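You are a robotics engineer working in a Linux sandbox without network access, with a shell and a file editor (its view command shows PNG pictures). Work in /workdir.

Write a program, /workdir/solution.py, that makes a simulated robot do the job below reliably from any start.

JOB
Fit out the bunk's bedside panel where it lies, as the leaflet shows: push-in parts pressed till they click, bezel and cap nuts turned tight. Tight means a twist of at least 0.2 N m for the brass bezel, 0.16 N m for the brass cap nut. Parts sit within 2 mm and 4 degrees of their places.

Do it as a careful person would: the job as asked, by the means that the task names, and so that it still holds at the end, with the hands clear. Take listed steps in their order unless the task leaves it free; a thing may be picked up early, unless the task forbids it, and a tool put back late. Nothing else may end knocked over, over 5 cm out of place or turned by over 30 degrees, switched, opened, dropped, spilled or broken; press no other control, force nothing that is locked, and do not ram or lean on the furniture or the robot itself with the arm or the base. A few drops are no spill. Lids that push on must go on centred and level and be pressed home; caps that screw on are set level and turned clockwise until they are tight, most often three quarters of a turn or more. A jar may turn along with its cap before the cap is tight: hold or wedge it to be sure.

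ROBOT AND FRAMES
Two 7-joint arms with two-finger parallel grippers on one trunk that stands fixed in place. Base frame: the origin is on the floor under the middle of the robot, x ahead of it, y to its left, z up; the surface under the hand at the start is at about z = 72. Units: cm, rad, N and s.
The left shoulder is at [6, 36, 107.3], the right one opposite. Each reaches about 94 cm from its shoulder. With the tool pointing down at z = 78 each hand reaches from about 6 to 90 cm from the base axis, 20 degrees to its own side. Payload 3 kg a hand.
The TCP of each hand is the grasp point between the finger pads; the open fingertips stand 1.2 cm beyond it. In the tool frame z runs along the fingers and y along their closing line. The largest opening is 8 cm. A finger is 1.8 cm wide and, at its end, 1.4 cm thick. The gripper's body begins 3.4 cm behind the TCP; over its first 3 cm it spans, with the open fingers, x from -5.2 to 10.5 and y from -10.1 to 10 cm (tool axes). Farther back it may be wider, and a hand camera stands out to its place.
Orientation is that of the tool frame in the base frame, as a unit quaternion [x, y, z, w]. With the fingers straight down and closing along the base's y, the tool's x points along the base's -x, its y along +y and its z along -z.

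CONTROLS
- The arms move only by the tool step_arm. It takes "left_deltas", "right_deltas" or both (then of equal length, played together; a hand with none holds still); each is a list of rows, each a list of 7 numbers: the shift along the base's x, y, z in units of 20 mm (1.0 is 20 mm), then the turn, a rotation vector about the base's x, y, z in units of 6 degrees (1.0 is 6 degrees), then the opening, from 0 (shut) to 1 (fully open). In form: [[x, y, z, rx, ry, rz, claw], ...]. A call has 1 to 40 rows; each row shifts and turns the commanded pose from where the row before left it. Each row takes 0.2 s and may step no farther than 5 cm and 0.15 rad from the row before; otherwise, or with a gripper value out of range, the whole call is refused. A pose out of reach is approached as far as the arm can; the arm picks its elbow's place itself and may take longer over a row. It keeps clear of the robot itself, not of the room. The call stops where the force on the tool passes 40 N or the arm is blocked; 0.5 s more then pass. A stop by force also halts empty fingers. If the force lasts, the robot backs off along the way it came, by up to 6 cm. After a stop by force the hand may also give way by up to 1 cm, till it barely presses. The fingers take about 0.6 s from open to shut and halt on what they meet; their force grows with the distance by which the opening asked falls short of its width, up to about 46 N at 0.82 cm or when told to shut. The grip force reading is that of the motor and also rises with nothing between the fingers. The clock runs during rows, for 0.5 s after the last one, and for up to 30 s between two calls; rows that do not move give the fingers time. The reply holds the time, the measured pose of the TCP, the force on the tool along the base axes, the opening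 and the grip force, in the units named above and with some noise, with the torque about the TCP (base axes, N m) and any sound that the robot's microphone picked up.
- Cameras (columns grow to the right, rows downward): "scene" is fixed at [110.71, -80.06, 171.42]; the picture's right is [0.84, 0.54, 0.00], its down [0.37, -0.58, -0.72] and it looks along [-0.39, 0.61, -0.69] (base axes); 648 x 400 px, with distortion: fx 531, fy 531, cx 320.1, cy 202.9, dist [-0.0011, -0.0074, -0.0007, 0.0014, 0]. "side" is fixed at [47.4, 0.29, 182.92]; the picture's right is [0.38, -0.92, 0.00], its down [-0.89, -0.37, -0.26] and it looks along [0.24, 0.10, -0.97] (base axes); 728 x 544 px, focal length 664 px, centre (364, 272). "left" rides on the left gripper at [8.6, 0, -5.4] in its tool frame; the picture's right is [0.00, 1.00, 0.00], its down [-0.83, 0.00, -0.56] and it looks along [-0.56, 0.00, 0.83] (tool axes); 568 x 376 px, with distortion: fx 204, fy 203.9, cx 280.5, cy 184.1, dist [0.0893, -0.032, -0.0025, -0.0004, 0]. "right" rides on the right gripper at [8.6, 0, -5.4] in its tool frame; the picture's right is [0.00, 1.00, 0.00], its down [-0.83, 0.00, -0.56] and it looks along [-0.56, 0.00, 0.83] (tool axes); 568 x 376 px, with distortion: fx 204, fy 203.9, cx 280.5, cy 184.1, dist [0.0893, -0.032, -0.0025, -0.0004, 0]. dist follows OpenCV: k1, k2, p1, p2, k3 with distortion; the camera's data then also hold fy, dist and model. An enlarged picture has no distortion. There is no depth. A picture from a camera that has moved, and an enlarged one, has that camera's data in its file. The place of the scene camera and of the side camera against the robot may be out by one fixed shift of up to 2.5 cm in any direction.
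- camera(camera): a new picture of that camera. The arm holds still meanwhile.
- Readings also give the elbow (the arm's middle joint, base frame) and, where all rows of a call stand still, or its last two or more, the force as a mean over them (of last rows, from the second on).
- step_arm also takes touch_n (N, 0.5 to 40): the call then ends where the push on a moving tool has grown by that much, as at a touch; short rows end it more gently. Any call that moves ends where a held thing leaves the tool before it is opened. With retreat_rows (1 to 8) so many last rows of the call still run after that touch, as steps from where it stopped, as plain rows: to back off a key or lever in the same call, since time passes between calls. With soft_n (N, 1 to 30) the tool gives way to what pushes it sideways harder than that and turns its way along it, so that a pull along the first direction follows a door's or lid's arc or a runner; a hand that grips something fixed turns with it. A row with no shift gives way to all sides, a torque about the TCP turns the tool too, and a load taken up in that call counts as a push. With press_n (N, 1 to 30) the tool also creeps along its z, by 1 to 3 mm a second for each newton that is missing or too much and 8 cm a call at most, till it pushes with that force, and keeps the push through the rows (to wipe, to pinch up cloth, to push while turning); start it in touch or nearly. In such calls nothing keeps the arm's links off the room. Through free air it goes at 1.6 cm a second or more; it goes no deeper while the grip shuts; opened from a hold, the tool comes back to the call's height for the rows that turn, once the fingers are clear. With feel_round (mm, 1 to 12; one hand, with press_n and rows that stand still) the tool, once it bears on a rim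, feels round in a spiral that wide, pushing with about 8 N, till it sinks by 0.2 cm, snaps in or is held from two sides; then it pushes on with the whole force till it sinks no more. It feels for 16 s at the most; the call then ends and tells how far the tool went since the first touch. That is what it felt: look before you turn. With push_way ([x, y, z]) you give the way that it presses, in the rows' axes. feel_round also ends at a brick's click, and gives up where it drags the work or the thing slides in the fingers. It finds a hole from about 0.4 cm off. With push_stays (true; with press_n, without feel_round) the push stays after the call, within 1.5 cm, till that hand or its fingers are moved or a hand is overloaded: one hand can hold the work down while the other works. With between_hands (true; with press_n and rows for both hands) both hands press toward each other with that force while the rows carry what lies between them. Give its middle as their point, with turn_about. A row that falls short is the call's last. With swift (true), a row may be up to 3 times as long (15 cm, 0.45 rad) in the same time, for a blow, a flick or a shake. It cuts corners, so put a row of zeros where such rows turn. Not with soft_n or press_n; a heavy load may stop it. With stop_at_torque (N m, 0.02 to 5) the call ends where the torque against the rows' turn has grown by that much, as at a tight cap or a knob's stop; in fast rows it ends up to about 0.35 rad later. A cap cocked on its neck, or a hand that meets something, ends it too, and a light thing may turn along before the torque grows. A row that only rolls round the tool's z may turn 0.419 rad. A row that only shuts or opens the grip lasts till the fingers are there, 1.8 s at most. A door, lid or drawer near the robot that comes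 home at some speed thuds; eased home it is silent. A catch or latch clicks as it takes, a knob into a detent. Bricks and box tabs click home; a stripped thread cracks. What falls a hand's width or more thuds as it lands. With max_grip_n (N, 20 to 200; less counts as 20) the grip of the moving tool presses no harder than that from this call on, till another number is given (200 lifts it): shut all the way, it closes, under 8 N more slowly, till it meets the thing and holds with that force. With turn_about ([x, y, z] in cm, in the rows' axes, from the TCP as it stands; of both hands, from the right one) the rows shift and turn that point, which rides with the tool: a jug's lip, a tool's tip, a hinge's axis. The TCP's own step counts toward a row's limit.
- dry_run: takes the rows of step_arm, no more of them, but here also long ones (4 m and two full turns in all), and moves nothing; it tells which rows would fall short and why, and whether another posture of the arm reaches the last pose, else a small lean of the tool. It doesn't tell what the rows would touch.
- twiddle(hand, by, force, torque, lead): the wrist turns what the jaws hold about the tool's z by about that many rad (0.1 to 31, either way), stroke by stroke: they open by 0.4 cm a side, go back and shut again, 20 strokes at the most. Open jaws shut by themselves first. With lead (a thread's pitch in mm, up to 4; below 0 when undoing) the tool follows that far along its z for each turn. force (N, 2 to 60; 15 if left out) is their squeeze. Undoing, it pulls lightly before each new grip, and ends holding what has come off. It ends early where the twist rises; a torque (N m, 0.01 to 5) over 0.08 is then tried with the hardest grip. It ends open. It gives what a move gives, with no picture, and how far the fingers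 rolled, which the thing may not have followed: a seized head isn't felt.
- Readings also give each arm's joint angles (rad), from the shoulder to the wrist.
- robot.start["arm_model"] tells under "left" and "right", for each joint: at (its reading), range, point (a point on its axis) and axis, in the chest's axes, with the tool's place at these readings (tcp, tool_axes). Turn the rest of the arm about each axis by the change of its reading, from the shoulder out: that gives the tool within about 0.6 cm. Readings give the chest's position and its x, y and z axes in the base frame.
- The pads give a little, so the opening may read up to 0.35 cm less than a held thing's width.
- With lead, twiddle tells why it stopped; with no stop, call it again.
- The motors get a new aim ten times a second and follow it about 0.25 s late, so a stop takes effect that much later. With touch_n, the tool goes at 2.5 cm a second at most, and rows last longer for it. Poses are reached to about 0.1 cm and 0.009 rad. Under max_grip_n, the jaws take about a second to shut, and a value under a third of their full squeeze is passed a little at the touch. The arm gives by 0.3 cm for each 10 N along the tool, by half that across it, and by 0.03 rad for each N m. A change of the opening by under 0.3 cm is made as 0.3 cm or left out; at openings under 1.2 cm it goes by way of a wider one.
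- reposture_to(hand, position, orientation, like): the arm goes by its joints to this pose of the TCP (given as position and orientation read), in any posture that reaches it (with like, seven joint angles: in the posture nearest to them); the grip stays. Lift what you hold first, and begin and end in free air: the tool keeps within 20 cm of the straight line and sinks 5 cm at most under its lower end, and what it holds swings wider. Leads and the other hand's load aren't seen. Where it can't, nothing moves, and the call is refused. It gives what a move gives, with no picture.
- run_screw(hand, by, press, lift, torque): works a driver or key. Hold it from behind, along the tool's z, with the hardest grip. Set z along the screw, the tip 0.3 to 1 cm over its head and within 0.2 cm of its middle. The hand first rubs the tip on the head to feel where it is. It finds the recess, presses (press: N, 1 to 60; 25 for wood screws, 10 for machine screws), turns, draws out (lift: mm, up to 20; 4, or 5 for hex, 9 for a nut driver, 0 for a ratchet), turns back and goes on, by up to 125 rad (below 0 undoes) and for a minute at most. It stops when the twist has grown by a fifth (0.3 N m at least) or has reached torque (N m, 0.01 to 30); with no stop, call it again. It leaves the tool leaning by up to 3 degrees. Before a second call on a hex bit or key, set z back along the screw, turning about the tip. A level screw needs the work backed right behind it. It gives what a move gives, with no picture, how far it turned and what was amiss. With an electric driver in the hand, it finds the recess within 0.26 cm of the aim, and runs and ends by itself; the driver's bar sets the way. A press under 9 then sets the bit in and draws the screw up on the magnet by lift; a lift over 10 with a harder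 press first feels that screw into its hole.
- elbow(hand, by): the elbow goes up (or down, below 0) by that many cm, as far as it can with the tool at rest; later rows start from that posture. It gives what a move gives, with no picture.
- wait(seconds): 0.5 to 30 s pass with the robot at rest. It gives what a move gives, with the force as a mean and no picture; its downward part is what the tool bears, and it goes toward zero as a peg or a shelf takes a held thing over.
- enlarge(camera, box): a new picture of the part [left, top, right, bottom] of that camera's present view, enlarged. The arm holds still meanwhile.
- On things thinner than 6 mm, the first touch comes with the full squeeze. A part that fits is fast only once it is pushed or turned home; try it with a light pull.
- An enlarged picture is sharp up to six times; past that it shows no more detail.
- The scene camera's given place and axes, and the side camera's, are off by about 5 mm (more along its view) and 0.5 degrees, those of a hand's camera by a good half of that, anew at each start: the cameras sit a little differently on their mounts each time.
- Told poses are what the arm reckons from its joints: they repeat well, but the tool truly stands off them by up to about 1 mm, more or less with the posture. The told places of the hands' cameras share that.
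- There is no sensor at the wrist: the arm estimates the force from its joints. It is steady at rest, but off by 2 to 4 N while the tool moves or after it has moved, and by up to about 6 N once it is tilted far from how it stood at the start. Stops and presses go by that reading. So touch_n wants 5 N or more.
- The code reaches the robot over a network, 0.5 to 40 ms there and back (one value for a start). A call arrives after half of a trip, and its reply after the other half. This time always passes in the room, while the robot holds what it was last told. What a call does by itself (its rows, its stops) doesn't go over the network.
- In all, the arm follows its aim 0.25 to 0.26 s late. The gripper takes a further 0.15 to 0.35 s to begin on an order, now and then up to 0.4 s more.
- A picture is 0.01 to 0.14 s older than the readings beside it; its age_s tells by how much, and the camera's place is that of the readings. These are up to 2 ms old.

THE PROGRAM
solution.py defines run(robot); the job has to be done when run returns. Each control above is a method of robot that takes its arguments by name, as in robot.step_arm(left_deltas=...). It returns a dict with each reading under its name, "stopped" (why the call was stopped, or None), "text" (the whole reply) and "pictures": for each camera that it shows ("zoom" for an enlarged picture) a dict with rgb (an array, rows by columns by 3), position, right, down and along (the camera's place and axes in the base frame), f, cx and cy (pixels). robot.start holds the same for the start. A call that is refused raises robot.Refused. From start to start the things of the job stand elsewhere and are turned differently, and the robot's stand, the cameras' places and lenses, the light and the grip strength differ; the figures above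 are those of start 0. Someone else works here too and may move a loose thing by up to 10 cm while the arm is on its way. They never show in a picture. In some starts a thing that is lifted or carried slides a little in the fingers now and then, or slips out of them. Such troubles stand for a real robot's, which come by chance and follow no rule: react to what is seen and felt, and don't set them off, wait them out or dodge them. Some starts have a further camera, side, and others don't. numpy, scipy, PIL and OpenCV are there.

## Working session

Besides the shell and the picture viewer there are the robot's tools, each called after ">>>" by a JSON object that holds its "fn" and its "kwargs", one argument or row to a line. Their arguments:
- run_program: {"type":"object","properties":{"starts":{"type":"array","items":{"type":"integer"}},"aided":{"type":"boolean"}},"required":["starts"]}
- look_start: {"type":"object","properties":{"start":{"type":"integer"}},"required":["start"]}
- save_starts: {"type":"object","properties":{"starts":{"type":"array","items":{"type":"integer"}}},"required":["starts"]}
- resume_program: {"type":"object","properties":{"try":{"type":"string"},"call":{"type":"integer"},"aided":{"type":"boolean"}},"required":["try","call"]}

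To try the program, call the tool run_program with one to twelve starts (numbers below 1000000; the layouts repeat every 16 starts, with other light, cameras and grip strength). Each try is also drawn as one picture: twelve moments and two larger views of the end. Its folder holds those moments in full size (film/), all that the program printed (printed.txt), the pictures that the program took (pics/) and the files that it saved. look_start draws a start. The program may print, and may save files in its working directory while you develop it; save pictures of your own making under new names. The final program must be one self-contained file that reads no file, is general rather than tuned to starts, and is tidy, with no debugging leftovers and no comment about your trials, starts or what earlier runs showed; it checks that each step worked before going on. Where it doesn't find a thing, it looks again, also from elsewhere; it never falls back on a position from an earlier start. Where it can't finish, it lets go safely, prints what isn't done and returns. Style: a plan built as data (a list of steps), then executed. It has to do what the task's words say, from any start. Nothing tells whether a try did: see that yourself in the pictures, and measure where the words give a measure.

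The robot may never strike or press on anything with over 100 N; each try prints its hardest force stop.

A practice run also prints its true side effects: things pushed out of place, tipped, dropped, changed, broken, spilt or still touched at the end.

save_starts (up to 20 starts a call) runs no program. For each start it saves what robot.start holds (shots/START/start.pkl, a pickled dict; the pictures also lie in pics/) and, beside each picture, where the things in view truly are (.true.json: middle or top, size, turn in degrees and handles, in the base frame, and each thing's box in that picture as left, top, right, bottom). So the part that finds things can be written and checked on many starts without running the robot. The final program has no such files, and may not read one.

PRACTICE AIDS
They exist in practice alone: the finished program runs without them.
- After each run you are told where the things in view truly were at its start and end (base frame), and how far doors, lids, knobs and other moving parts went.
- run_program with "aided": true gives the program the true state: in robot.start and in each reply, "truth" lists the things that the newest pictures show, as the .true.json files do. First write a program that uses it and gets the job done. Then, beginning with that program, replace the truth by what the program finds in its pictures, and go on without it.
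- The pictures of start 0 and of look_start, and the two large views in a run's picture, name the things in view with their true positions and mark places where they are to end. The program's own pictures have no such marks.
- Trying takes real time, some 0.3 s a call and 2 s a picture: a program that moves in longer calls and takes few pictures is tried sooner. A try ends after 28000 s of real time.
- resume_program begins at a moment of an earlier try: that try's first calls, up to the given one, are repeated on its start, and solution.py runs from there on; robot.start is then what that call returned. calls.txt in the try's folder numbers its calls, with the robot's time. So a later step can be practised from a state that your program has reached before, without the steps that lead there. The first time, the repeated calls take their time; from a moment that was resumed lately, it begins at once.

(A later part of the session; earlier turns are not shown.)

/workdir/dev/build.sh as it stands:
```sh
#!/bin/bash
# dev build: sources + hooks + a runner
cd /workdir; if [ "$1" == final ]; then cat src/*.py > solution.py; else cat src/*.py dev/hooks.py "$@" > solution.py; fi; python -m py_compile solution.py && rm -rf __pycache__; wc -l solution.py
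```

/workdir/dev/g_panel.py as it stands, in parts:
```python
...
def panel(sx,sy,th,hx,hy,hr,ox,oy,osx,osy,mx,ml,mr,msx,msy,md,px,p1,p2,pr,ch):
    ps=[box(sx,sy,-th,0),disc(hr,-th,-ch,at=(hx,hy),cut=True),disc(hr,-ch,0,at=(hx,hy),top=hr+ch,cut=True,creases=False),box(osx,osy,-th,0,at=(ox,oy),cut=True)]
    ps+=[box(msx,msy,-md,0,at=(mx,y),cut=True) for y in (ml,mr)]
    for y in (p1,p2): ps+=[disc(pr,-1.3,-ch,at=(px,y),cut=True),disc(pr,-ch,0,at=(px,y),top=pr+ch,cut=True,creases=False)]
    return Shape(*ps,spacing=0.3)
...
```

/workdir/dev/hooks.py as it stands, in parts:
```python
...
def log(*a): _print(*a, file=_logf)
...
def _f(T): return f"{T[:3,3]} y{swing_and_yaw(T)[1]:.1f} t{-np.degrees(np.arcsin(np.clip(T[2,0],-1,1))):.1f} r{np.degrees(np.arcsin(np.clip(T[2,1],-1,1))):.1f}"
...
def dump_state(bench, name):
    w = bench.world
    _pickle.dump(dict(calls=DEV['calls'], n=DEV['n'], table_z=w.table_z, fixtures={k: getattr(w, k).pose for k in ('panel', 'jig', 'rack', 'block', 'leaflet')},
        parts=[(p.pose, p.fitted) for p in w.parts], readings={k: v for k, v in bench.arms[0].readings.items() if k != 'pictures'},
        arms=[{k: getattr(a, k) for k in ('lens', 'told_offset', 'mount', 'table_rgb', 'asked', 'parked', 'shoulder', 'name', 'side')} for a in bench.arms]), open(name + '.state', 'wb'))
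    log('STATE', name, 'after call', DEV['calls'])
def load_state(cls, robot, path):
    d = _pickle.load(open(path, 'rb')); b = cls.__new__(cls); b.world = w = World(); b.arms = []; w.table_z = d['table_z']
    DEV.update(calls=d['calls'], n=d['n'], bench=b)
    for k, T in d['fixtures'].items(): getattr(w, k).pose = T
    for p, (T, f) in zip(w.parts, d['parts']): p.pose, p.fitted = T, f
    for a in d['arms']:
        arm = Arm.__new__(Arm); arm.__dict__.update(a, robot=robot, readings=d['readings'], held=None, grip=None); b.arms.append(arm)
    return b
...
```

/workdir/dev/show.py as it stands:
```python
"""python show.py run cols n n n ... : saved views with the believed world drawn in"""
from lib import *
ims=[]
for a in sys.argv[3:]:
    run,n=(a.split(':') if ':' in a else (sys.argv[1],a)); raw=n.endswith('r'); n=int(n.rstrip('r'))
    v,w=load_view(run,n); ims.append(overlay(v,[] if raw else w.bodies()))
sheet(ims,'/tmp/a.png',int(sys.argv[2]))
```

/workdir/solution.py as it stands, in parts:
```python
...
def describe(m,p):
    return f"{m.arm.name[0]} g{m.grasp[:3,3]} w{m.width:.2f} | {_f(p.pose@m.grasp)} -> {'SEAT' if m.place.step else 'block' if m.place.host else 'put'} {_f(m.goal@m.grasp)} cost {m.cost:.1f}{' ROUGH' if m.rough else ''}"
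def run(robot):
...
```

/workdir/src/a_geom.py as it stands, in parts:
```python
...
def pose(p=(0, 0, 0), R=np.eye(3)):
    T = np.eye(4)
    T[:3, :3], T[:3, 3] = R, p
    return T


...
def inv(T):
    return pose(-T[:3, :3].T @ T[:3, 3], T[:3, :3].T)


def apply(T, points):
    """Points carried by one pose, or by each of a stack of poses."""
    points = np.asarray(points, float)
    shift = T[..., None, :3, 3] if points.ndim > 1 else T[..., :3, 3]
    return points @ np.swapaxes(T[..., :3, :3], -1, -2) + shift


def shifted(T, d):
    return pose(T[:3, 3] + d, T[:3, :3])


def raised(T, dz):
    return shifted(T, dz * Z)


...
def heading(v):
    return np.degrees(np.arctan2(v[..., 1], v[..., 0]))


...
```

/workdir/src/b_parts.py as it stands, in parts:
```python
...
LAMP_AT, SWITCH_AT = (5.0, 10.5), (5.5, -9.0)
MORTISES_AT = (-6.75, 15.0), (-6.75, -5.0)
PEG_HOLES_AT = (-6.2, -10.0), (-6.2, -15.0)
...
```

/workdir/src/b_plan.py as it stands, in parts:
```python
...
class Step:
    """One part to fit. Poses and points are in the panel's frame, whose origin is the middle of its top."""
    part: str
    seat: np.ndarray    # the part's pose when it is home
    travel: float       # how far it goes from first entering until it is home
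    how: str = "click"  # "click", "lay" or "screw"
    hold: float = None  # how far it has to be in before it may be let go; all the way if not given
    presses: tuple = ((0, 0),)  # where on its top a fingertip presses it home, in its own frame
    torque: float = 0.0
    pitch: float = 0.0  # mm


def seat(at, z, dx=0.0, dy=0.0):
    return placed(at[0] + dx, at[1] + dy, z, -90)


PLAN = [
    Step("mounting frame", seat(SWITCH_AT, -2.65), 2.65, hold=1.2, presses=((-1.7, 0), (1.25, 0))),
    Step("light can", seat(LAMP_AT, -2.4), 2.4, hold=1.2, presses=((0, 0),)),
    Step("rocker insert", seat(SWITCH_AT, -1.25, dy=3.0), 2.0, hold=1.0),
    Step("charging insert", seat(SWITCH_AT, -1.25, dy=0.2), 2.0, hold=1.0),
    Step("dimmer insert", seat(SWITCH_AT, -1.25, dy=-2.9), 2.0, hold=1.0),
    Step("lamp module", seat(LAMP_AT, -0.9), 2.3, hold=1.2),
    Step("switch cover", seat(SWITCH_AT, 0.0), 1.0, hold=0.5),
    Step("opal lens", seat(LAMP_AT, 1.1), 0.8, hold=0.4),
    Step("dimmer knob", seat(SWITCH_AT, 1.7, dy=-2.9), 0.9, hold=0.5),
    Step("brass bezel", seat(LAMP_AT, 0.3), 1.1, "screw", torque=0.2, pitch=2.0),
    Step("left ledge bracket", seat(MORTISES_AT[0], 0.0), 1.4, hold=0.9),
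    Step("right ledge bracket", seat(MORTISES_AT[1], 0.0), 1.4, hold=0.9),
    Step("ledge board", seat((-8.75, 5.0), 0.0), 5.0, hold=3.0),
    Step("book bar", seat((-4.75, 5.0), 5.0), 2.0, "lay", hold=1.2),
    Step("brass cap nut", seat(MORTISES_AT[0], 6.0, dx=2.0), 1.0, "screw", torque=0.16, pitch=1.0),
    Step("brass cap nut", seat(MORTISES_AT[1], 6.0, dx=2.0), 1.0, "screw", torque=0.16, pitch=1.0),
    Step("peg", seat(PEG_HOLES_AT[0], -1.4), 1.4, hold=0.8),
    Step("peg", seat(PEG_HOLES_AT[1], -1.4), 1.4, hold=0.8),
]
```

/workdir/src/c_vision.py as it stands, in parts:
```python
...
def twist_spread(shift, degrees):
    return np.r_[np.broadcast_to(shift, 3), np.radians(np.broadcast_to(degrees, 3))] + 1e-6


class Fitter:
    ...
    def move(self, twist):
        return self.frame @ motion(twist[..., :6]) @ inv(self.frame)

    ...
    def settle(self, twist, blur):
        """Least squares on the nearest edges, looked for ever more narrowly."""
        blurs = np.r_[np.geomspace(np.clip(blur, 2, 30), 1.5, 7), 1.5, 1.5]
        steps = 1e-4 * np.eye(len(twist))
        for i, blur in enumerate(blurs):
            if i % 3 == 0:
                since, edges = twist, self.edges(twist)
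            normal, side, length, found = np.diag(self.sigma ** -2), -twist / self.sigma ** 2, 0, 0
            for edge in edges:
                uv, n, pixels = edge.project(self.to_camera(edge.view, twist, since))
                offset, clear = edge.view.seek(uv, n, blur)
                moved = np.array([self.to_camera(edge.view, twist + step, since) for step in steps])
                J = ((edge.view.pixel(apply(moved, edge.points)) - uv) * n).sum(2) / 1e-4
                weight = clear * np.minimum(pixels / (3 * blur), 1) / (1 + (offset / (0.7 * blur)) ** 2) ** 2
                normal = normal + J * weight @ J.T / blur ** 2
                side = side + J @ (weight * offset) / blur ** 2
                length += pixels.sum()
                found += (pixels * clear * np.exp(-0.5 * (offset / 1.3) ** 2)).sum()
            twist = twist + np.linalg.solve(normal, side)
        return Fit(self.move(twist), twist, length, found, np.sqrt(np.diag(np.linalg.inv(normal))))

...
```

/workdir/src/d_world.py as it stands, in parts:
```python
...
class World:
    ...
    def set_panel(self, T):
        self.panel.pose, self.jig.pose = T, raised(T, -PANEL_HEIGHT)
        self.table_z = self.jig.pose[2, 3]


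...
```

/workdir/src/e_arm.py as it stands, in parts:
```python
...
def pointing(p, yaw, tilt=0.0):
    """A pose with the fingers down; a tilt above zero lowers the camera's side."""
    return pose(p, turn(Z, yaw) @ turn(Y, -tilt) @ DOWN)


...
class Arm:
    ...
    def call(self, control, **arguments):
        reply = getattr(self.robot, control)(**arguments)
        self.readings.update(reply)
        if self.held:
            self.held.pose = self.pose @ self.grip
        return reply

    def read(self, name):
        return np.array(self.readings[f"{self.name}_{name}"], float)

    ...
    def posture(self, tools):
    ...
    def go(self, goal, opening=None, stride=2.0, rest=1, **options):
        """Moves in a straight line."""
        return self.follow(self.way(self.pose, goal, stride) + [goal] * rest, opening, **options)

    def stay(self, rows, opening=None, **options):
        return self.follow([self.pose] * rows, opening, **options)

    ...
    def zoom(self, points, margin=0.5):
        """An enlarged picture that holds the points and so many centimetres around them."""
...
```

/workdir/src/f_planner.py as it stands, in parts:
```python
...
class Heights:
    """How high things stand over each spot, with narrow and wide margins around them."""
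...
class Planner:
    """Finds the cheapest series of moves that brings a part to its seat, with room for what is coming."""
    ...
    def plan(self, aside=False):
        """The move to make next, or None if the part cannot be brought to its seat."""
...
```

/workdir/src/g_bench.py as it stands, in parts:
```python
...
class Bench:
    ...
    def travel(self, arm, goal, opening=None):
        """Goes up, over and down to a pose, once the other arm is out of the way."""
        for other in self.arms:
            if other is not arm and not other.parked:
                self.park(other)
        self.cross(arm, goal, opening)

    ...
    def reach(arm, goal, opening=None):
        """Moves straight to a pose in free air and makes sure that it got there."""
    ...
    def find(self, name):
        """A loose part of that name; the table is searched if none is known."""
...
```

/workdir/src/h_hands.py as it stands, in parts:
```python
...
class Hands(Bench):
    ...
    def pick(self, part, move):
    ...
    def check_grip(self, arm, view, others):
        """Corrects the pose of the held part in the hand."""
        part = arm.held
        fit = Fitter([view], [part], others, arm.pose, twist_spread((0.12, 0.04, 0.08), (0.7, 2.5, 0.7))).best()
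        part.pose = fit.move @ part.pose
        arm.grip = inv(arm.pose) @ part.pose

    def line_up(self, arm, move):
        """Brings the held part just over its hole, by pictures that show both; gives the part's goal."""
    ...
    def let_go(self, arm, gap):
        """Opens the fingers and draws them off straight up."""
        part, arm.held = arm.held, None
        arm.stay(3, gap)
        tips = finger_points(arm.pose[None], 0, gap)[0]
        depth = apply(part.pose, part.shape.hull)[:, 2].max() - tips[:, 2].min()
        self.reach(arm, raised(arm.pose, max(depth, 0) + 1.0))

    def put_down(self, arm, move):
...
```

View /tmp/a.png

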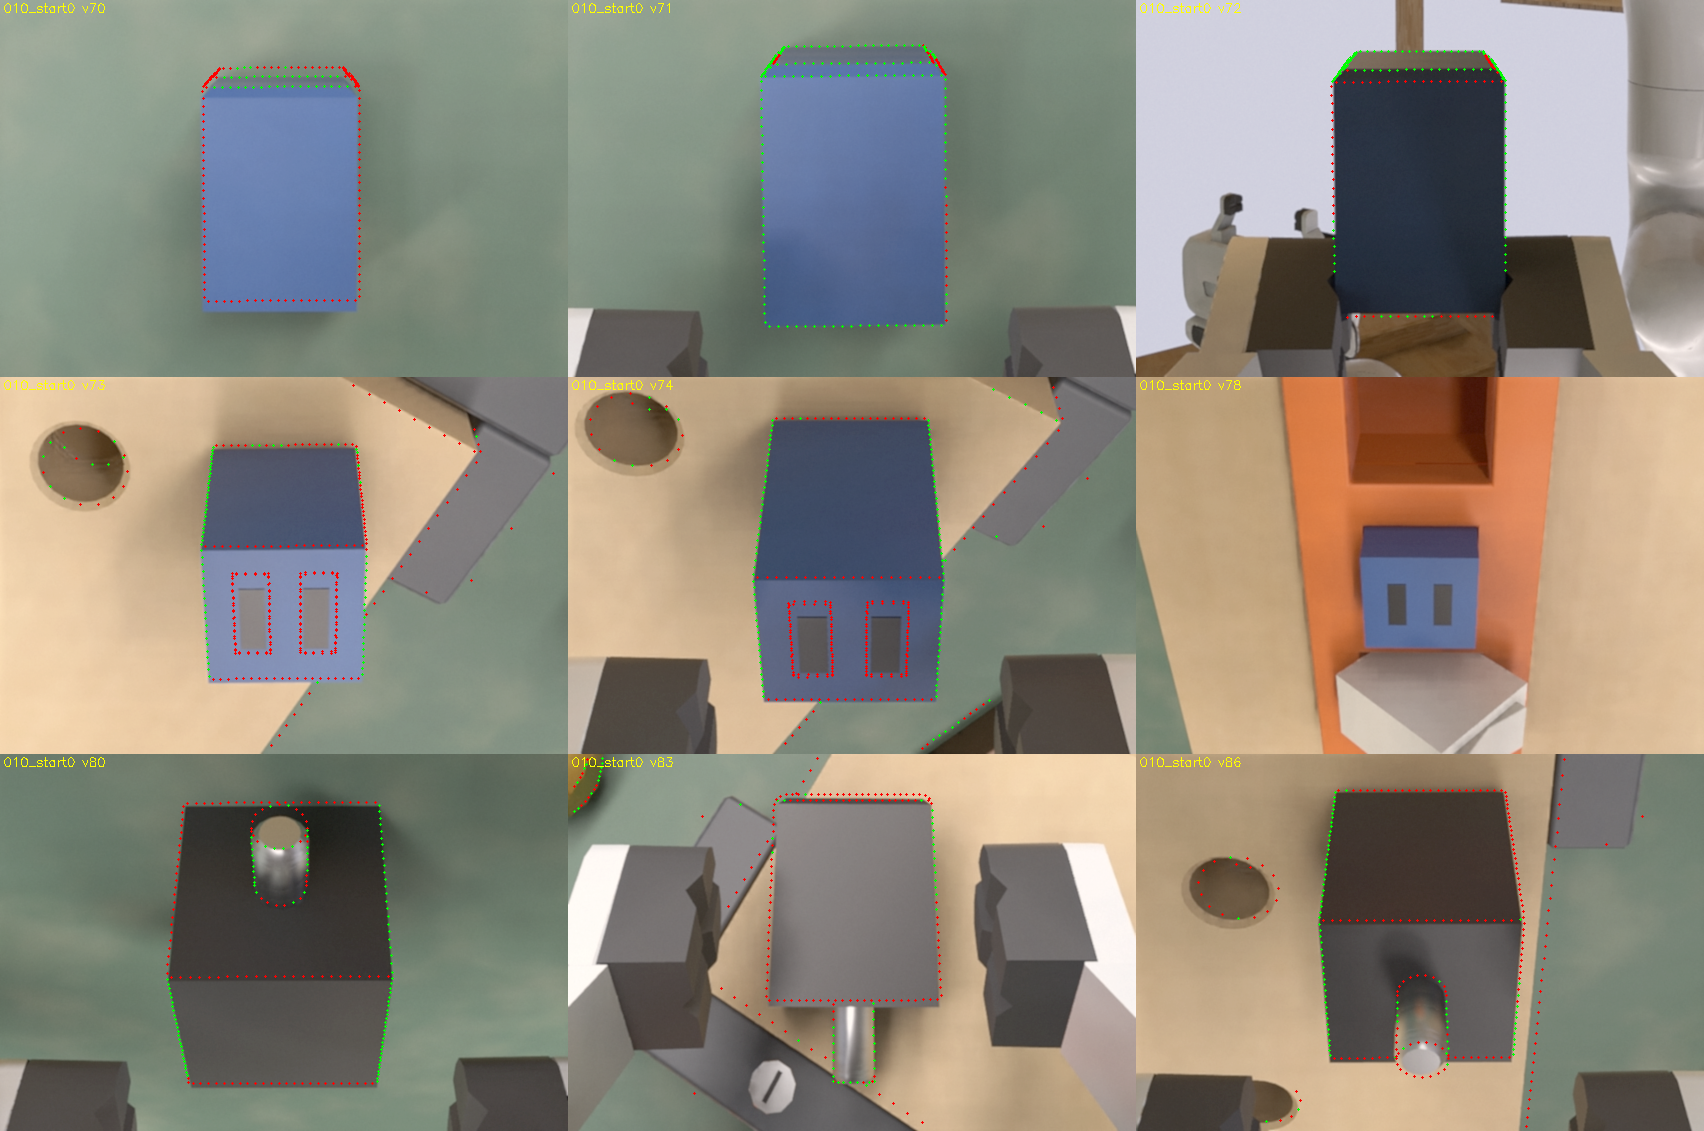

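```bash
cd /workdir && cat > src/i_fitting.py <<'E'


# ------------------------------------------------------------------ fitting

STRAIGHT_DOWN = {"push_way": [0, 0, -1], "soft_n": 3}


def clicked(reply):
    return any("snap" in line or "click" in line for line in reply["text"].split("\n") if line.startswith("heard"))


class Assembly(Hands):
    """Puts parts into their seats."""

    def enter(self, arm, move):
        """Lowers the held part into its hole with a light touch; gives how far it then is from home."""
        place, goal = move.place, self.line_up(arm, move)
        tool = goal @ inv(arm.grip)
        room = Heights(self.world, [arm.held]).room(arm, tool[None], move.width, move.width)[0][0]
        depth = 0.4 * place.travel if place.step and place.step.how == "screw" else place.travel
        arm.go(raised(tool, max(place.travel - depth, -room - 0.1)), stride=0.4, touch_n=8)
        if arm.pose[2, 3] - tool[2, 3] > place.travel - 0.45:
            arm.stay(4, press_n=10, feel_round=3, push_way=[0, 0, -1])
        return arm.pose[2, 3] - tool[2, 3], room

    def push(self, arm):
        """Presses straight down until a click is heard, and eases off again."""
        home = False
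        for force, rows in ((22, 9), (30, 6)):
            home = home or clicked(arm.stay(rows, press_n=force, **STRAIGHT_DOWN))
        if not home:
            home = clicked(arm.go(raised(arm.pose, -0.5), stride=0.15, rest=3))
        return clicked(arm.stay(6, press_n=3, **STRAIGHT_DOWN)) or home

    def press_home(self, part, step):
        """Presses a part that stands in its hole with the fingertips."""
        height, opening = step.press
        top, options = apply(self.world.panel.pose @ step.seat, (0, 0, height)), []
        heights = Heights(self.world, [part])
        for arm, yaw, tilt in itertools.product(self.arms, range(0, 360, 30 if part.kind.round else 180), (0, 12, -12)):
            tool = pointing(top + 1.2 * Z, heading(part.pose[:3, 0]) + yaw, tilt)
            (room,), (crowding,) = heights.room(arm, tool[None], opening, opening)
            cost = arm.posture(tool).cost + crowding + 0.2 * abs(tilt) + 20 * max(-room, 0) + 0.5 * arm.parked
            options.append((cost, arm, tool))
        _, arm, tool = min(options, key=lambda option: option[0])
        self.travel(arm, raised(tool, step.travel + 0.7), opening)
        arm.go(tool, stride=0.4, touch_n=8)
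        home = self.push(arm)
        self.reach(arm, raised(tool, step.travel + 1.5))
        return home

    def insert(self, arm, move):
        part, step = arm.held, move.place.step
        left, room = self.enter(arm, move)
        log('entered, left', left, 'room', room)
        if step.how == "screw":
            arm.stay(4, press_n=5, **STRAIGHT_DOWN)
            for _ in range(4):
                reply = arm.call("twiddle", hand=arm.name, by=12, force=20, torque=1.3 * step.torque, lead=step.pitch)
                arm.asked = arm.opening
                log(reply['text'].split('\n')[-3:])
                if 'tight' in reply['text'] or 'twist' in reply['text']: break
            self.let_go(arm, move.gap)
            return True
        home = step.how == "lay" or room > -0.3 and self.push(arm)
        log('home', home, 'part z in panel', (inv(self.world.panel.pose) @ part.pose)[:3, 3])
        self.let_go(arm, move.gap)
        part.pose = move.goal
        return home or self.press_home(part, step)
E
python - <<'E'
p='/workdir/src/b_plan.py'; s=open(p).read()
i=s.index('PLAN = [')
s=s[:i]+'''PLAN = [
    Step("mounting frame", seat(SWITCH_AT, -2.65), 2.65, hold=1.2, press=(3.4, 2.4)),
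    Step("light can", seat(LAMP_AT, -2.4), 2.4, hold=1.2, press=(3.8, 3.0)),
    Step("rocker insert", seat(SWITCH_AT, -1.25, dy=3.0), 2.0, hold=1.0, press=(2.9, 0)),
    Step("charging insert", seat(SWITCH_AT, -1.25, dy=0.2), 2.0, hold=1.0, press=(2.9, 0)),
    Step("dimmer insert", seat(SWITCH_AT, -1.25, dy=-2.9), 2.0, hold=1.0, press=(2.85, 1.25)),
    Step("lamp module", seat(LAMP_AT, -0.4), 1.8, hold=1.0, press=(2.75, 0)),
    Step("switch cover", seat(SWITCH_AT, 0.0), 0.9, hold=0.5, press=(1.11, 2.9)),
    Step("opal lens", seat(LAMP_AT, 1.5), 0.85, hold=0.4, press=(1.11, 0)),
    Step("dimmer knob", seat(SWITCH_AT, 1.7, dy=-2.9), 0.95, hold=0.5, press=(1.55, 0)),
    Step("brass bezel", seat(LAMP_AT, 0.3), 2.3, "screw", torque=0.2, pitch=2.0),
    Step("left ledge bracket", seat(MORTISES_AT[0], 0.0), 1.4, hold=0.9, press=(5, 0)),
    Step("right ledge bracket", seat(MORTISES_AT[1], 0.0), 1.4, hold=0.9, press=(5, 0)),
    Step("ledge board", seat((-8.75, 5.0), 0.0), 5.0, hold=3.0, press=(5, 0)),
    Step("book bar", seat((-4.75, 5.0), 5.0), 2.0, "lay", hold=1.2),
    Step("brass cap nut", seat(MORTISES_AT[0], 6.0, dx=2.0), 1.0, "screw", torque=0.16, pitch=1.0),
    Step("brass cap nut", seat(MORTISES_AT[1], 6.0, dx=2.0), 1.0, "screw", torque=0.16, pitch=1.0),
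    Step("peg", seat(PEG_HOLES_AT[0], -1.4), 1.4, hold=0.8, press=(6.6, 0)),
    Step("peg", seat(PEG_HOLES_AT[1], -1.4), 1.4, hold=0.8, press=(6.6, 0)),
]
'''
s=s.replace('''    presses: tuple = ((0, 0),)  # where on its top a fingertip presses it home, in its own frame
''','''    press: tuple = None  # its height where fingertips can press it home, and their opening for that
''')
open(p,'w').write(s)
p='/workdir/src/c_vision.py'; s=open(p).read()
s=s.replace('''                normal = normal + J * weight''','''                weight *= 60 / (60 + weight.sum())  # errors along one edge are not independent
                normal = normal + J * weight''')
open(p,'w').write(s)
p='/workdir/src/h_hands.py'; s=open(p).read()
s=s.replace('twist_spread((0.12, 0.04, 0.08), (0.7, 2.5, 0.7))','twist_spread((0.1, 0.04, 0.06), (0.4, 0.8, 0.4))')
open(p,'w').write(s)
E
cat > dev/r_x1.py <<'E'
def describe(m,p):
    return f"{m.arm.name[0]} g{m.grasp[:3,3]} w{m.width:.2f} | {_f(p.pose@m.grasp)} -> {'SEAT' if m.place.step else 'block' if m.place.host else 'put'} {_f(m.goal@m.grasp)} cost {m.cost:.1f}{' ROUGH' if m.rough else ''}"
def run(robot):
    b = load_state(Assembly, robot, '/workdir/runs/010_start0/six.state'); w=b.world
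    for n in range(2,6): w.parts[n].pose=w.panel.pose@PLAN[n].seat
    w.set_panel(shifted(w.panel.pose,(0.12,-0.03,0)))
    for n in range(6): w.parts[n].pose=shifted(w.parts[n].pose,(0.12,-0.03,0))
    log('press', b.press_home(w.parts[2],PLAN[2]))
    for n,step in list(enumerate(PLAN))[6:10]:
        for attempt in range(5):
            try:
                part=b.find(step.part)[0]; move=Planner(w,b.arms,part,step).plan(); log('MOVE',part.name,describe(move,part))
                b.pick(part,move)
                if move.place.step: break
                b.put_down(move.arm,move)
            except Trouble as t: log('TROUBLE',t)
        arm=move.arm
        log('inserted',b.insert(arm,move)); part.fitted=True; part.pose=move.goal
        b.reach(arm,raised(arm.pose,3)); v=arm.zoom(apply(part.pose,part.shape.corners),2)
        dump_state(b,f's{n+1}')
E
dev/build.sh dev/r_x1.py
```

```text
1785 solution.py
```

>>> {"fn": "resume_program", "kwargs": {
  "try": "010_start0",
  "call": 339
}}

```text
start 0: the program ran to its end; ended at 780 s after 128 calls; force stops 2, the hardest at 40 N; side effects: none; picture: runs/011_start0/film.png
truly, at the start (base frame, cm): opal lens middle [58.6, 42.6, 72.6], turned -104.0 degrees; ledge board middle [83.4, 38.5, 74.9], turned -90.0 degrees; book bar middle [56.7, 7.1, 72.5], turned 81.0 degrees; light can middle [67.7, 53.1, 73.9], turned -85.0 degrees; lamp module middle [90.2, 36.6, 73.4], turned 118.0 degrees; brass bezel middle [58.5, 33.9, 73.5], turned -46.0 degrees; mounting frame middle [63.4, -19.8, 73.7], turned 95.0 degrees; rocker insert middle [88.7, -9.1, 72.8], turned 8.0 degrees; charging insert middle [56.7, -28.8, 73.0], turned 135.0 degrees; dimmer insert middle [87.4, -22.7,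 73.2], turned 33.0 degrees; switch cover middle [65.4, -34.6, 72.6], turned -88.0 degrees; dimmer knob middle [56.8, -36.3, 72.8], turned 116.0 degrees; left ledge bracket middle [75.9, 43.5, 76.7], turned -90.0 degrees; brass cap nut middle [85.6, -29.9, 72.9], turned 103.0 degrees; right ledge bracket middle [75.9, 33.5, 76.7], turned -90.0 degrees; brass cap nut middle [55.3, -9.9, 72.9], turned 173.0 degrees
truly, at the end (base frame, cm): opal lens middle [76.9, 16.9, 77.4], turned 134.0 degrees; ledge board middle [83.4, 38.5, 74.9], turned -90.0 degrees; book bar middle [56.7, 7.1, 72.5], turned 81.0 degrees; light can middle [76.9, 16.9, 74.6], turned -178.0 degrees; lamp module middle [76.9, 16.9, 76.1], turned 58.0 degrees; brass bezel middle [76.9, 16.9, 76.9], turned 63.0 degrees; mounting frame middle [77.4, -2.6, 74.2], turned -90.0 degrees; rocker insert middle [77.3, 0.4, 76.6], turned -90.0 degrees; charging insert middle [77.4, -2.4, 75.4], turned -90.0 degrees; dimmer insert middle [77.4, -5.5, 75.9], turned -90.0 degrees; switch cover middle [77.1, -2.7, 76.8], turned -90.0 degrees; dimmer knob middle [77.4, -5.5, 78.0], turned -165.0 degrees; left ledge bracket middle [75.9, 43.5, 76.7], turned -90.0 degrees; brass cap nut middle [85.6, -29.9, 72.9], turned 103.0 degrees; right ledge bracket middle [75.9, 33.5, 76.7], turned -90.0 degrees; brass cap nut middle [55.3, -9.9, 72.9], turned 173.0 degrees
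```

```bash
cd /workdir && cat > dev/lg.sh <<'E'
#!/bin/bash
# compact log of a run: lg.sh run [from-pattern]
grep -v "step[0-9]*  ->.*\] $" /workdir/runs/$1*/log.txt | sed "s/ M\[[^]]*\]//; s/'push_way': \[0, 0, -1\]//; s/  */ /g" | cut -c1-${2:-330}
E
chmod +x dev/lg.sh; dev/lg.sh 011 520; cd dev; python show.py 011_start0 3 99 101r 105 106r 110 111r 114 115 116r
```

```text
 #341 488s l step8 {'touch_n': 8} -> [77.66 0.46 79.66] y-90.2 t0.0 r-0.2 w0.00 F[-4.6 -0.2 0.5] stopped in row 5 (left hand): TOUCH; 
 #342 491s l step9 {'press_n': 22, , 'soft_n': 3} -> [77.7 0.47 79.61] y-90.2 t0.3 r-0.5 w0.00 F[-2.8 -0.4 22.4] 
 #343 493s l step6 {'press_n': 30, , 'soft_n': 3} -> [77.7 0.48 79.61] y-90.2 t0.3 r-0.8 w0.00 F[-0.6 0.1 28. ] 
 #345 496s l step6 {'press_n': 3, , 'soft_n': 3} -> [77.36 0.55 79.62] y-90.6 t0.0 r-1.9 w0.00 F[1.1 0.4 3.1] 
press False
MOVE switch cover r g[0. 0. 1.55] w5.20 | [ 65.41 -34.63 73.51] y91.8 t0.4 r0.1 -> SEAT [77.58 -2.51 76.73] y90.0 t0.0 r0.0 cost 6.3
 #349 v097 r zoom2.3 
 fit ['switch cover'] views[97] shift[-0.04 0.08 0.01] turn[ 0.12 -0. 0.12] q0.82 len2555 
 #351 v098 r zoom1.9 
 fit ['switch cover'] views[98] shift[-0. 0.04 0.05] turn[ 0.03 -0.01 -0.1 ] q0.69 len2849 
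 #353 508s r step3 {'touch_n': 10} -> [ 65.45 -34.49 73.59] y91.8 t0.4 r0.1 w6.20 F[-0.5 2.2 -0.9] 
 #359 v099 r zoom1.6 
 fit ['switch cover'] views[99] shift[-0.03 0.01 -0.04] turn[-0.03 0.21 -0.11] q0.81 len2600 
 fit ['panel', 'mounting frame'] views[99] shift[-0. 0.03 0. ] turn[0. 0. 0.01] q0.71 len1852 
 #361 v100 r zoom1.7 
 fit ['switch cover'] views[100] shift[ 0.02 -0.01 0. ] turn[ 0.03 -0.58 -0.04] q0.72 len2715 
 fit ['panel', 'mounting frame'] views[100] shift[ 0.01 -0.03 -0. ] turn[0. 0. 0.03] q0.70 len1321 
 #363 520s r step5 {'touch_n': 8} -> [77.57 -2.49 78.09] y90.0 t-0.3 r0.0 w5.12 F[-2. 1.3 0. ] stopped in row 3 (right hand): TOUCH; 
 #364 528s r step4 {'press_n': 10, 'feel_round': 3, } -> [77.25 -2.56 77.8 ] y88.2 t0.1 r-0.7 w5.12 F[-1.8 2.5 0.1] the right tool went since the first touch: [-0.35, -0.14, -0.33]|stopped in row 4 (right hand): it sank and bears again, or is held from two sides; the commanded pose is now the measured one
entered, left 1.1034004167680251 room 0.21256491430066546
 #365 530s r step9 {'press_n': 22, , 'soft_n': 3} -> [77.25 -2.56 77.77] y88.3 t0.1 r-1.7 w5.12 F[-2.3 0.4 20.8] 
 #366 532s r step6 {'press_n': 30, , 'soft_n': 3} -> [77.24 -2.56 77.75] y88.4 t0.4 r-1.9 w5.12 F[-2.4 1. 29.1] 
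 #367 533s r step7 -> [77.25 -2.58 77.73] y88.5 t0.6 r-1.9 w5.12 F[-4.8 -0.7 3.6] stops so far: 1, the hardest at 40 N|stopped in row 6 (right hand): the force on the tool passed its limit at 40 N (the readings are from after the stop); the commanded pose is now the measured one
 #368 535s r step6 {'press_n': 3, , 'soft_n': 3} -> [77.24 -2.58 77.73] y88.5 t0.6 r-2.0 w5.12 F[0.5 0.7 0.9] stops so far: 1, the hardest at 40 N
home False part z in panel [ 5.21 -9.04 1.03]
 #369 536s r step3 -> [77.23 -2.57 77.62] y88.5 t0.6 r-2.0 w6.22 F[0.8 0.9 0.2] stops so far: 1, the hardest at 40 N
 #370 537s r step2 -> [77.26 -2.59 79.92] y88.5 t0.6 r-2.0 w6.22 F[ 3.9 0.8 -0.3] stops so far: 1, the hardest at 40 N
 #371 539s r step2 -> [77.56 -2.52 79.22] y89.8 t-0.2 r0.2 w2.92 F[ 1.1 0.8 -0.3] stops so far: 1, the hardest at 40 N
 #372 540s r step6 {'touch_n': 8} -> [77.57 -2.52 78.72] y89.8 t-0.2 r-0.0 w2.92 F[0.7 1.5 1. ] stops so far: 1, the hardest at 40 N|stopped in row 4 (right hand): TOUCH; 
 #373 542s r step9 {'press_n': 22, , 'soft_n': 3} -> [77.58 -2.5 78.63] y90.3 t1.1 r-0.7 w2.98 F[-2.1 -0.2 20.3] stops so far: 1, the hardest at 40 N
 #374 544s r step6 {'press_n': 30, , 'soft_n': 3} -> [77.58 -2.51 78.6 ] y90.3 t1.6 r-0.7 w2.98 F[-2.1 0.7 29.3] stops so far: 1, the hardest at 40 N
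 #375 545s r step7 -> [77.74 -2.54 78.67] y90.3 t1.8 r-0.8 w2.95 F[-2.1 0.6 5.1] stops so far: 2, the hardest at 40 N|stopped in row 5 (right hand): the force on the tool passed its limit at 40 N (the readings are from after the stop); the commanded pose is now the measured one
 #376 547s r step6 {'press_n': 3, , 'soft_n': 3} -> [77.7 -2.55 78.68] y90.3 t1.7 r-0.9 w2.95 F[1.3 2.7 3. ] stops so far: 2, the hardest at 40 N
 #377 548s r step2 -> [77.53 -2.48 79.77] y90.2 t0.1 r0.2 w2.92 F[ 0.3 2. -0.9] stops so far: 2, the hardest at 40 N
inserted False
 #378 549s r step2 -> [77.56 -2.47 82.76] y90.2 t0.1 r0.2 w2.92 F[2.6 2. 0.6] stops so far: 2, the hardest at 40 N
 #379 v101 r zoom1.9 
STATE s7 after call 379
MOVE opal lens l g[0. 0. 1.55] w4.58 | [58.64 42.64 73.57] y75.0 t-0.0 r0.0 -> SEAT [77.08 16.99 78.23] y-45.0 t-0.0 r0.0 cost 6.9
 #380 553s r step17 -> [ 45.01 -52.1 100.1 ] y29.8 t-0.1 r0.1 w8.00 F[ 0.8 3. -0.3] stops so far: 2, the hardest at 40 N
 #381 557s l step15 -> [58.66 42.66 80.55] y75.0 t0.3 r0.0 w7.95 F[-2.7 0.5 1.7] stops so far: 2, the hardest at 40 N
 #382 v102 l zoom4.2 
 fit ['opal lens'] views[102] shift[0.06 0.02 0.02] turn[ 0.08 -0.01 -0.01] q0.96 len1086 
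 #383 559s l step3 -> [58.63 42.62 74.99] y75.0 t-0.4 r-0.1 w5.55 F[-1.3 1.6 1.2] stops so far: 2, the hardest at 40 N
 #384 v103 l zoom3.6 
 fit ['opal lens'] views[103] shift[-0. 0.03 0.02] turn[ 0.03 0. -0. ] q0.95 len1259 
 #385 560s l step2 -> [58.78 42.71 74.79] y75.0 t-0.0 r0.3 w5.55 F[-3.5 0.6 1.6] stops so far: 2, the hardest at 40 N
 #386 561s l step3 {'touch_n': 10} -> [58.65 42.7 73.55] y75.0 t0.3 r-0.1 w5.55 F[-1.9 -0.8 2.9] stops so far: 2, the hardest at 40 N
 #387 563s l step4 -> [58.65 42.7 73.56] y75.0 t0.3 r-0.1 w4.45 F[-1.8 -0.8 2.8] stops so far: 2, the hardest at 40 N
 #388 564s l step2 -> [58.67 42.7 76.11] y75.0 t0.3 r0.0 w4.45 F[-1.2 -0.9 0.4] stops so far: 2, the hardest at 40 N
 #389 565s l step3 -> [58.71 42.64 81.32] y74.9 t0.3 r-0.1 w4.45 F[-3.7 1. 1. ] stops so far: 2, the hardest at 40 N
 #390 568s l step16 -> [77.08 17.09 81.44] y-44.7 t-0.0 r0.1 w4.45 F[-3.1 2. 1.1] stops so far: 2, the hardest at 40 N
 #391 v104 l zoom2.5 
 fit ['opal lens'] views[104] shift[0.01 0.02 0.05] turn[-0.02 0.47 0. ] q0.83 len786 
 fit ['panel', 'mounting frame'] views[104] shift[-0.01 -0.16 0. ] turn[ 0. 0. -0.08] q0.64 len2803 
 #392 570s l step2 -> [77.05 16.75 79.59] y-45.1 t0.4 r0.0 w4.45 F[-2.6 1.5 0.3] stops so far: 2, the hardest at 40 N
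 #393 v105 l zoom2.8 
 fit ['opal lens'] views[105] shift[-0.01 -0.02 -0. ] turn[ 0.03 -0.05 -0. ] q0.82 len885 
 fit ['panel', 'mounting frame'] views[105] shift[-0. -0.01 0. ] turn[ 0. 0. -0.19] q0.59 len2204 
 #394 571s l step2 -> [77.13 16.79 79.33] y-45.5 t0.4 r0.0 w4.45 F[-2.1 1.3 2.3] stops so far: 2, the hardest at 40 N
 #395 572s l step4 {'touch_n': 8} -> [77.11 16.85 78.35] y-45.0 t0.5 r-0.0 w4.45 F[-1. 0.2 3. ] stops so far: 2, the hardest at 40 N
entered, left 0.1366173782069353 room 0.3224996178817122
 #396 575s l step9 {'press_n': 22, , 'soft_n': 3} -> [77.13 16.84 78.34] y-45.0 t0.9 r-0.0 w4.45 F[-2.4 1.9 21.2] stops so far: 2, the hardest at 40 N
 #397 576s l step6 {'press_n': 30, , 'soft_n': 3} -> [77.13 16.83 78.32] y-45.0 t1.0 r0.3 w4.45 F[-4.7 1.4 29.9] stops so far: 2, the hardest at 40 N
 #398 578s l step7 -> [77.15 16.8 78.17] y-45.0 t1.1 r0.1 w4.45 F[-7. 2.3 34.3] stops so far: 2, the hardest at 40 N
 #399 580s l step6 {'press_n': 3, , 'soft_n': 3} -> [76.97 16.86 78.18] y-45.0 t1.2 r0.0 w4.45 F[ 0. -0.9 4.3] stops so far: 2, the hardest at 40 N
home False part z in panel [ 4.9 10.36 1.47]
 #400 582s l step3 -> [76.94 16.92 78.12] y-45.0 t1.2 r0.0 w5.55 F[-2. -0.3 2.2] stops so far: 2, the hardest at 40 N
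 #401 582s l step2 -> [76.92 16.93 80.05] y-45.0 t1.2 r0.0 w5.55 F[-1.6 -0.6 0.8] stops so far: 2, the hardest at 40 N
 #402 583s l step2 -> [76.9 16.93 80.18] y-45.0 t1.2 r0.0 w5.55 F[-1.8 -0.5 0.6] stops so far: 2, the hardest at 40 N
 #403 585s l step7 -> [77.14 17.02 80.54] y-90.2 t-0.2 r-0.0 w0.00 F[-2.3 1.1 -1. ] stops so far: 2, the hardest at 40 N
 #404 587s l step5 {'touch_n': 8} -> [77.12 16.93 79.31] y-90.2 t-0.2 r-0.0 w0.00 F[-3.2 1. 3.3] stops so far: 2, the hardest at 40 N|stopped in row 5 (left hand): TOUCH; 
 #405 589s l step9 {'press_n': 22, , 'soft_n': 3} -> [77.14 16.92 79.3 ] y-90.2 t-0.0 r0.3 w0.00 F[-5.5 0.7 21.7] stops so far: 2, the hardest at 40 N
 #406 591s l step6 {'press_n': 30, , 'soft_n': 3} -> [77.14 16.92 79.3 ] y-90.2 t-0.0 r0.5 w0.00 F[-4.8 0.8 29.8] stops so far: 2, the hardest at 40 N
 #407 593s l step7 -> [77.14 16.92 79.3 ] y-90.2 t-0.0 r0.5 w0.00 F[-9.1 2. 39. ] stops so far: 2, the hardest at 40 N
 #408 594s l step6 {'press_n': 3, , 'soft_n': 3} -> [76.9 17. 79.36] y-90.1 t-0.2 r-0.0 w0.00 F[-1.5 0.5 2.6] stops so far: 2, the hardest at 40 N
 #409 595s l step2 -> [77.11 16.98 81.36] y-90.1 t0.1 r-0.6 w0.00 F[-2.3 -0.3 0.4] stops so far: 2, the hardest at 40 N
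inserted False
 #410 596s l step2 -> [77.07 17.03 84.4 ] y-90.1 t0.1 r-0.4 w0.00 F[-2.2 0.2 2.8] stops so far: 2, the hardest at 40 N
 #411 v106 l zoom2.9 
STATE s8 after call 411
MOVE dimmer knob r g[0. 0. 1.7] w2.20 | [ 56.78 -36.3 73.72] y-75.0 t-0.0 r-0.0 -> SEAT [77.58 -5.41 78.58] y-0.0 t-0.0 r0.0 cost 6.1
 #412 600s l step14 -> [ 44.94 51.98 100.03] y-30.1 t0.0 r-0.1 w8.00 F[-1.9 1.9 1.7] stops so far: 2, the hardest at 40 N
 #413 604s r step15 -> [ 56.79 -36.3 80.74] y-75.0 t-0.2 r-0.1 w8.00 F[2. 2.8 0.6] stops so far: 2, the hardest at 40 N
 #414 v107 r zoom6.0 
 fit ['dimmer knob'] views[107] shift[ 0.05 -0.14 -0. ] turn[ 0.11 0. -0.01] q0.67 len1309 
 #415 606s r step3 -> [ 56.81 -36.42 75.43] y-75.0 t0.0 r0.2 w3.25 F[ 1.7 2.6 -0.5] stops so far: 2, the hardest at 40 N
 #416 v108 r zoom5.1 
 fit ['dimmer knob'] views[108] shift[0.02 0.01 0.01] turn[0.11 0.05 0. ] q0.62 len1364 
 #417 607s r step2 -> [ 56.81 -36.42 75.16] y-75.0 t0.0 r0.2 w3.25 F[ 2.9 3.4 -0.2] stops so far: 2, the hardest at 40 N
 #418 608s r step3 {'touch_n': 10} -> [ 56.87 -36.42 73.73] y-75.0 t-0.5 r-0.1 w3.25 F[1.7 2.8 0. ] stops so far: 2, the hardest at 40 N
 #419 610s r step4 -> [ 56.87 -36.42 73.73] y-75.0 t-0.5 r-0.1 w2.05 F[1.7 2.9 0.1] stops so far: 2, the hardest at 40 N
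 #420 611s r step2 -> [ 56.86 -36.44 76.19] y-75.0 t-0.5 r-0.1 w2.05 F[-0.8 1.5 -0.7] stops so far: 2, the hardest at 40 N
 #421 612s r step2 -> [ 56.91 -36.46 78.1 ] y-75.0 t-0.5 r-0.1 w2.05 F[ 0.6 2.2 -2.2] stops so far: 2, the hardest at 40 N
 #422 615s r step14 -> [77.54 -5.32 81.93] y0.1 t0.1 r-0.0 w2.05 F[ 1.7 0.3 -0.9] stops so far: 2, the hardest at 40 N
 #423 v109 r zoom3.0 
 fit ['dimmer knob'] views[109] shift[-0.01 -0. 0. ] turn[-0.02 0.27 0. ] q0.69 len610 
 fit ['panel', 'mounting frame'] views[109] shift[-0. -0.01 -0. ] turn[0. 0. 0.25] q0.37 len3888 
 #424 617s r step2 -> [77.59 -5.48 80.03] y-0.0 t0.2 r0.0 w2.05 F[ 0.6 2. -0.4] stops so far: 2, the hardest at 40 N
 #425 v110 r zoom3.5 
 fit ['dimmer knob'] views[110] shift[-0.03 0.03 -0.03] turn[-0.02 0.1 -0. ] q0.68 len710 
 fit ['panel', 'mounting frame'] views[110] shift[0.09 0. 0. ] turn[-0. 0. 0.18] q0.33 len2973 
 #426 618s r step2 -> [77.65 -5.47 79.87] y0.5 t0.2 r-0.0 w2.05 F[ 1. 2.9 -1.1] stops so far: 2, the hardest at 40 N
 #427 619s r step5 {'touch_n': 8} -> [77.59 -5.4 79.38] y0.5 t0.1 r-0.1 w2.05 F[0.9 1.5 0.4] stops so far: 2, the hardest at 40 N|stopped in row 4 (right hand): TOUCH; 
 #428 627s r step4 {'press_n': 10, 'feel_round': 3, } -> [77.41 -5.47 78.86] y0.5 t1.3 r0.2 w2.05 F[-0.9 1.4 1.5] the right tool went since the first touch: [-0.21, -0.08, -0.52]|stops so far: 2, the hardest at 40 N|stopped in row 4 (right hand): it sank and bears again, or is held from two sides; the commanded pose is now the measured one
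entered, left 0.3089119642701377 room 0.4161204135010991
 #429 630s r step9 {'press_n': 22, , 'soft_n': 3} -> [77.41 -5.48 78.85] y0.3 t1.7 r0.5 w2.05 F[-4.8 0.4 22.9] stops so far: 2, the hardest at 40 N
 #430 631s r step6 {'press_n': 30, , 'soft_n': 3} -> [77.41 -5.49 78.81] y0.5 t2.1 r0.7 w2.02 F[-4.2 0.2 28.5] stops so far: 2, the hardest at 40 N
 #431 633s r step7 -> [77.42 -5.49 78.8 ] y0.5 t2.2 r0.7 w2.02 F[-9.4 -2.2 37.3] stops so far: 2, the hardest at 40 N
 #432 635s r step6 {'press_n': 3, , 'soft_n': 3} -> [77.41 -5.49 78.82] y0.5 t1.9 r0.5 w2.02 F[2.9 5.5 3.4] stops so far: 2, the hardest at 40 N
home False part z in panel [ 5.42 -11.94 1.97]
 #433 637s r step3 -> [77.41 -5.48 78.83] y0.5 t1.9 r0.5 w3.23 F[ 0.2 3.3 -0.7] stops so far: 2, the hardest at 40 N
 #434 638s r step2 -> [77.24 -5.62 80.62] y0.5 t1.5 r0.2 w3.23 F[ 0.6 1.7 -0.9] stops so far: 2, the hardest at 40 N
 #435 639s r step2 -> [77.24 -5.62 80.92] y0.5 t1.5 r0.2 w3.23 F[ 1. 0.3 -2.9] stops so far: 2, the hardest at 40 N
 #436 641s r step11 -> [77.54 -5.39 81.36] y74.9 t0.2 r0.0 w0.00 F[ 0.1 2.7 -0.1] stops so far: 2, the hardest at 40 N
 #437 643s r step6 {'touch_n': 8} -> [77.65 -5.41 80.06] y74.8 t0.3 r-0.2 w0.00 F[ 1.7 3.3 -1.1] stops so far: 2, the hardest at 40 N|stopped in row 6 (right hand): TOUCH; 
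 #438 646s r step9 {'press_n': 22, , 'soft_n': 3} -> [77.63 -5.43 80.01] y74.8 t0.9 r-0.9 w0.00 F[-0.3 1.7 21.3] stops so far: 2, the hardest at 40 N
 #439 647s r step6 {'press_n': 30, , 'soft_n': 3} -> [77.62 -5.4 79.97] y74.8 t1.2 r-1.3 w0.00 F[-1.8 0. 30.1] stops so far: 2, the hardest at 40 N
 #440 649s r step7 -> [77.63 -5.41 79.97] y74.8 t1.2 r-1.3 w0.00 F[-7.1 -1. 37.1] stops so far: 2, the hardest at 40 N
 #441 651s r step6 {'press_n': 3, , 'soft_n': 3} -> [77.36 -5.5 80.02] y74.9 t0.8 r-0.8 w0.00 F[3.6 4.6 1.5] stops so far: 2, the hardest at 40 N
 #442 652s r step2 -> [77.46 -5.52 81.74] y74.9 t-0.2 r0.5 w0.00 F[-0.8 2.4 1.6] stops so far: 2, the hardest at 40 N
inserted False
 #443 653s r step2 -> [77.5 -5.5 84.79] y74.9 t-0.1 r0.5 w0.00 F[ 2.2 1.2 -1.2] stops so far: 2, the hardest at 40 N
 #444 v111 r zoom4.2 
STATE s9 after call 444
MOVE brass bezel l g[0. 0. 1.8] w5.80 | [58.54 33.87 73.82] y60.4 t-0.1 r0.0 -> SEAT [77.08 16.99 77.28] y-45.0 t-0.0 r0.0 cost 6.0
 #445 657s r step16 -> [ 44.91 -52.01 99.89] y29.9 t0.0 r0.0 w7.95 F[1. 3.3 1.1] stops so far: 2, the hardest at 40 N
 #446 660s l step13 -> [58.5 33.85 80.8 ] y60.5 t-0.2 r-0.0 w8.00 F[-2.1 1.7 1.2] stops so far: 2, the hardest at 40 N
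 #447 v112 l zoom2.9 
 fit ['brass bezel'] views[112] shift[0.07 0.05 0.03] turn[ 0.09 0. -0.02] q0.75 len2337 
 #448 661s l step2 -> [58.6 33.98 76.81] y60.4 t-0.3 r0.0 w6.80 F[-2.9 1.8 3.1] stops so far: 2, the hardest at 40 N
 #449 v113 l zoom2.5 
 fit ['brass bezel'] views[113] shift[-0.01 -0.02 0.03] turn[-0.02 -0.01 0. ] q0.74 len2431 
 #450 662s l step2 -> [58.63 33.89 76.61] y60.4 t0.0 r0.5 w6.80 F[-2.2 2.4 2.3] stops so far: 2, the hardest at 40 N
 #451 664s l step5 {'touch_n': 10} -> [58.59 33.81 73.91] y60.0 t0.1 r-0.2 w6.80 F[-4.4 1.1 1.4] stops so far: 2, the hardest at 40 N
 #452 666s l step4 -> [58.58 33.82 73.92] y60.0 t0.1 r-0.2 w5.62 F[-4.4 1.5 1.2] stops so far: 2, the hardest at 40 N
 #453 667s l step2 -> [58.62 33.82 76.4 ] y60.0 t0.1 r-0.2 w5.62 F[-2.2 0.1 0.6] stops so far: 2, the hardest at 40 N
 #454 668s l step3 -> [58.54 33.81 80.81] y60.0 t0.1 r-0.1 w5.62 F[-2.2 0.5 -0.3] stops so far: 2, the hardest at 40 N
 #455 672s l step15 -> [77.07 17.03 82.12] y-44.7 t0.2 r-0.4 w5.60 F[-2. 0.1 0.1] stops so far: 2, the hardest at 40 N
 #456 v114 l zoom1.8 
 fit ['brass bezel'] views[114] shift[0.02 0.03 0.03] turn[-0.08 0.39 -0. ] q0.77 len1904 
 fit ['panel', 'mounting frame'] views[114] shift[-0.1 -0.12 -0. ] turn[0. 0. 0.2] q0.61 len1760 
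 #457 673s l step2 -> [76.9 16.94 80.17] y-45.2 t0.3 r0.1 w5.60 F[-1.8 0. 0. ] stops so far: 2, the hardest at 40 N
 #458 v115 l zoom1.9 
 fit ['brass bezel'] views[115] shift[ 0. -0.01 -0.01] turn[0.02 0.05 0. ] q0.76 len2067 
 fit ['panel', 'mounting frame'] views[115] shift[ 0.01 -0. -0. ] turn[0. 0. 0.08] q0.63 len1492 
 #459 674s l step2 -> [76.92 16.87 79.9 ] y-44.7 t0.2 r0.1 w5.60 F[-1.6 0.9 -0.9] stops so far: 2, the hardest at 40 N
 #460 676s l step4 {'touch_n': 8} -> [77.02 16.89 78.64] y-44.7 t0.6 r0.0 w5.60 F[-2.6 1.4 2.2] stops so far: 2, the hardest at 40 N
entered, left 1.3150857942290486 room 0.5303584935954092
 #461 677s l step4 {'press_n': 5, , 'soft_n': 3} -> [77.01 16.9 78.36] y-44.7 t0.6 r0.0 w5.60 F[-2.4 2.4 0.5] stops so far: 2, the hardest at 40 N
 #462 719s l twid0 {'hand': 'left', 'by': 12, 'force': 20, 'torque': 0.26, 'lead': 2.0} -> [76.94 16.89 78.11] y167.4 t-0.2 r0.1 w7.10 F[-0.7 -1.2 1.3] stops so far: 2, the hardest at 40 N|fingers rolled: 12.008|strokes: 5
['stops so far: 2, the hardest at 40 N', 'fingers rolled: 12.008', 'strokes: 5']
 #463 777s l twid0 {'hand': 'left', 'by': 12, 'force': 20, 'torque': 0.26, 'lead': 2.0} -> [76.95 16.88 77.99] y-11.3 t0.9 r-0.3 w7.10 F[-1.2 1. -0.2] stops so far: 2, the hardest at 40 N|fingers rolled: 9.32|strokes: 6|stopped: the twist at the wrist rose to the torque asked for
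['fingers rolled: 9.32', 'strokes: 6', 'stopped: the twist at the wrist rose to the torque asked for']
 #464 778s l step3 -> [76.95 16.87 77.99] y-11.3 t0.9 r-0.3 w6.80 F[-1.2 1. -0.3] stops so far: 2, the hardest at 40 N
 #465 779s l step2 -> [76.97 16.91 81.34] y-11.3 t0.9 r-0.3 w6.80 F[-0.3 1.7 0.6] stops so far: 2, the hardest at 40 N
inserted True
 #466 780s l step2 -> [76.96 16.88 84.38] y-11.3 t0.9 r-0.3 w6.80 F[-2.3 -1.6 1.2] stops so far: 2, the hardest at 40 N
 #467 v116 l zoom2.7 
STATE s10 after call 467
```

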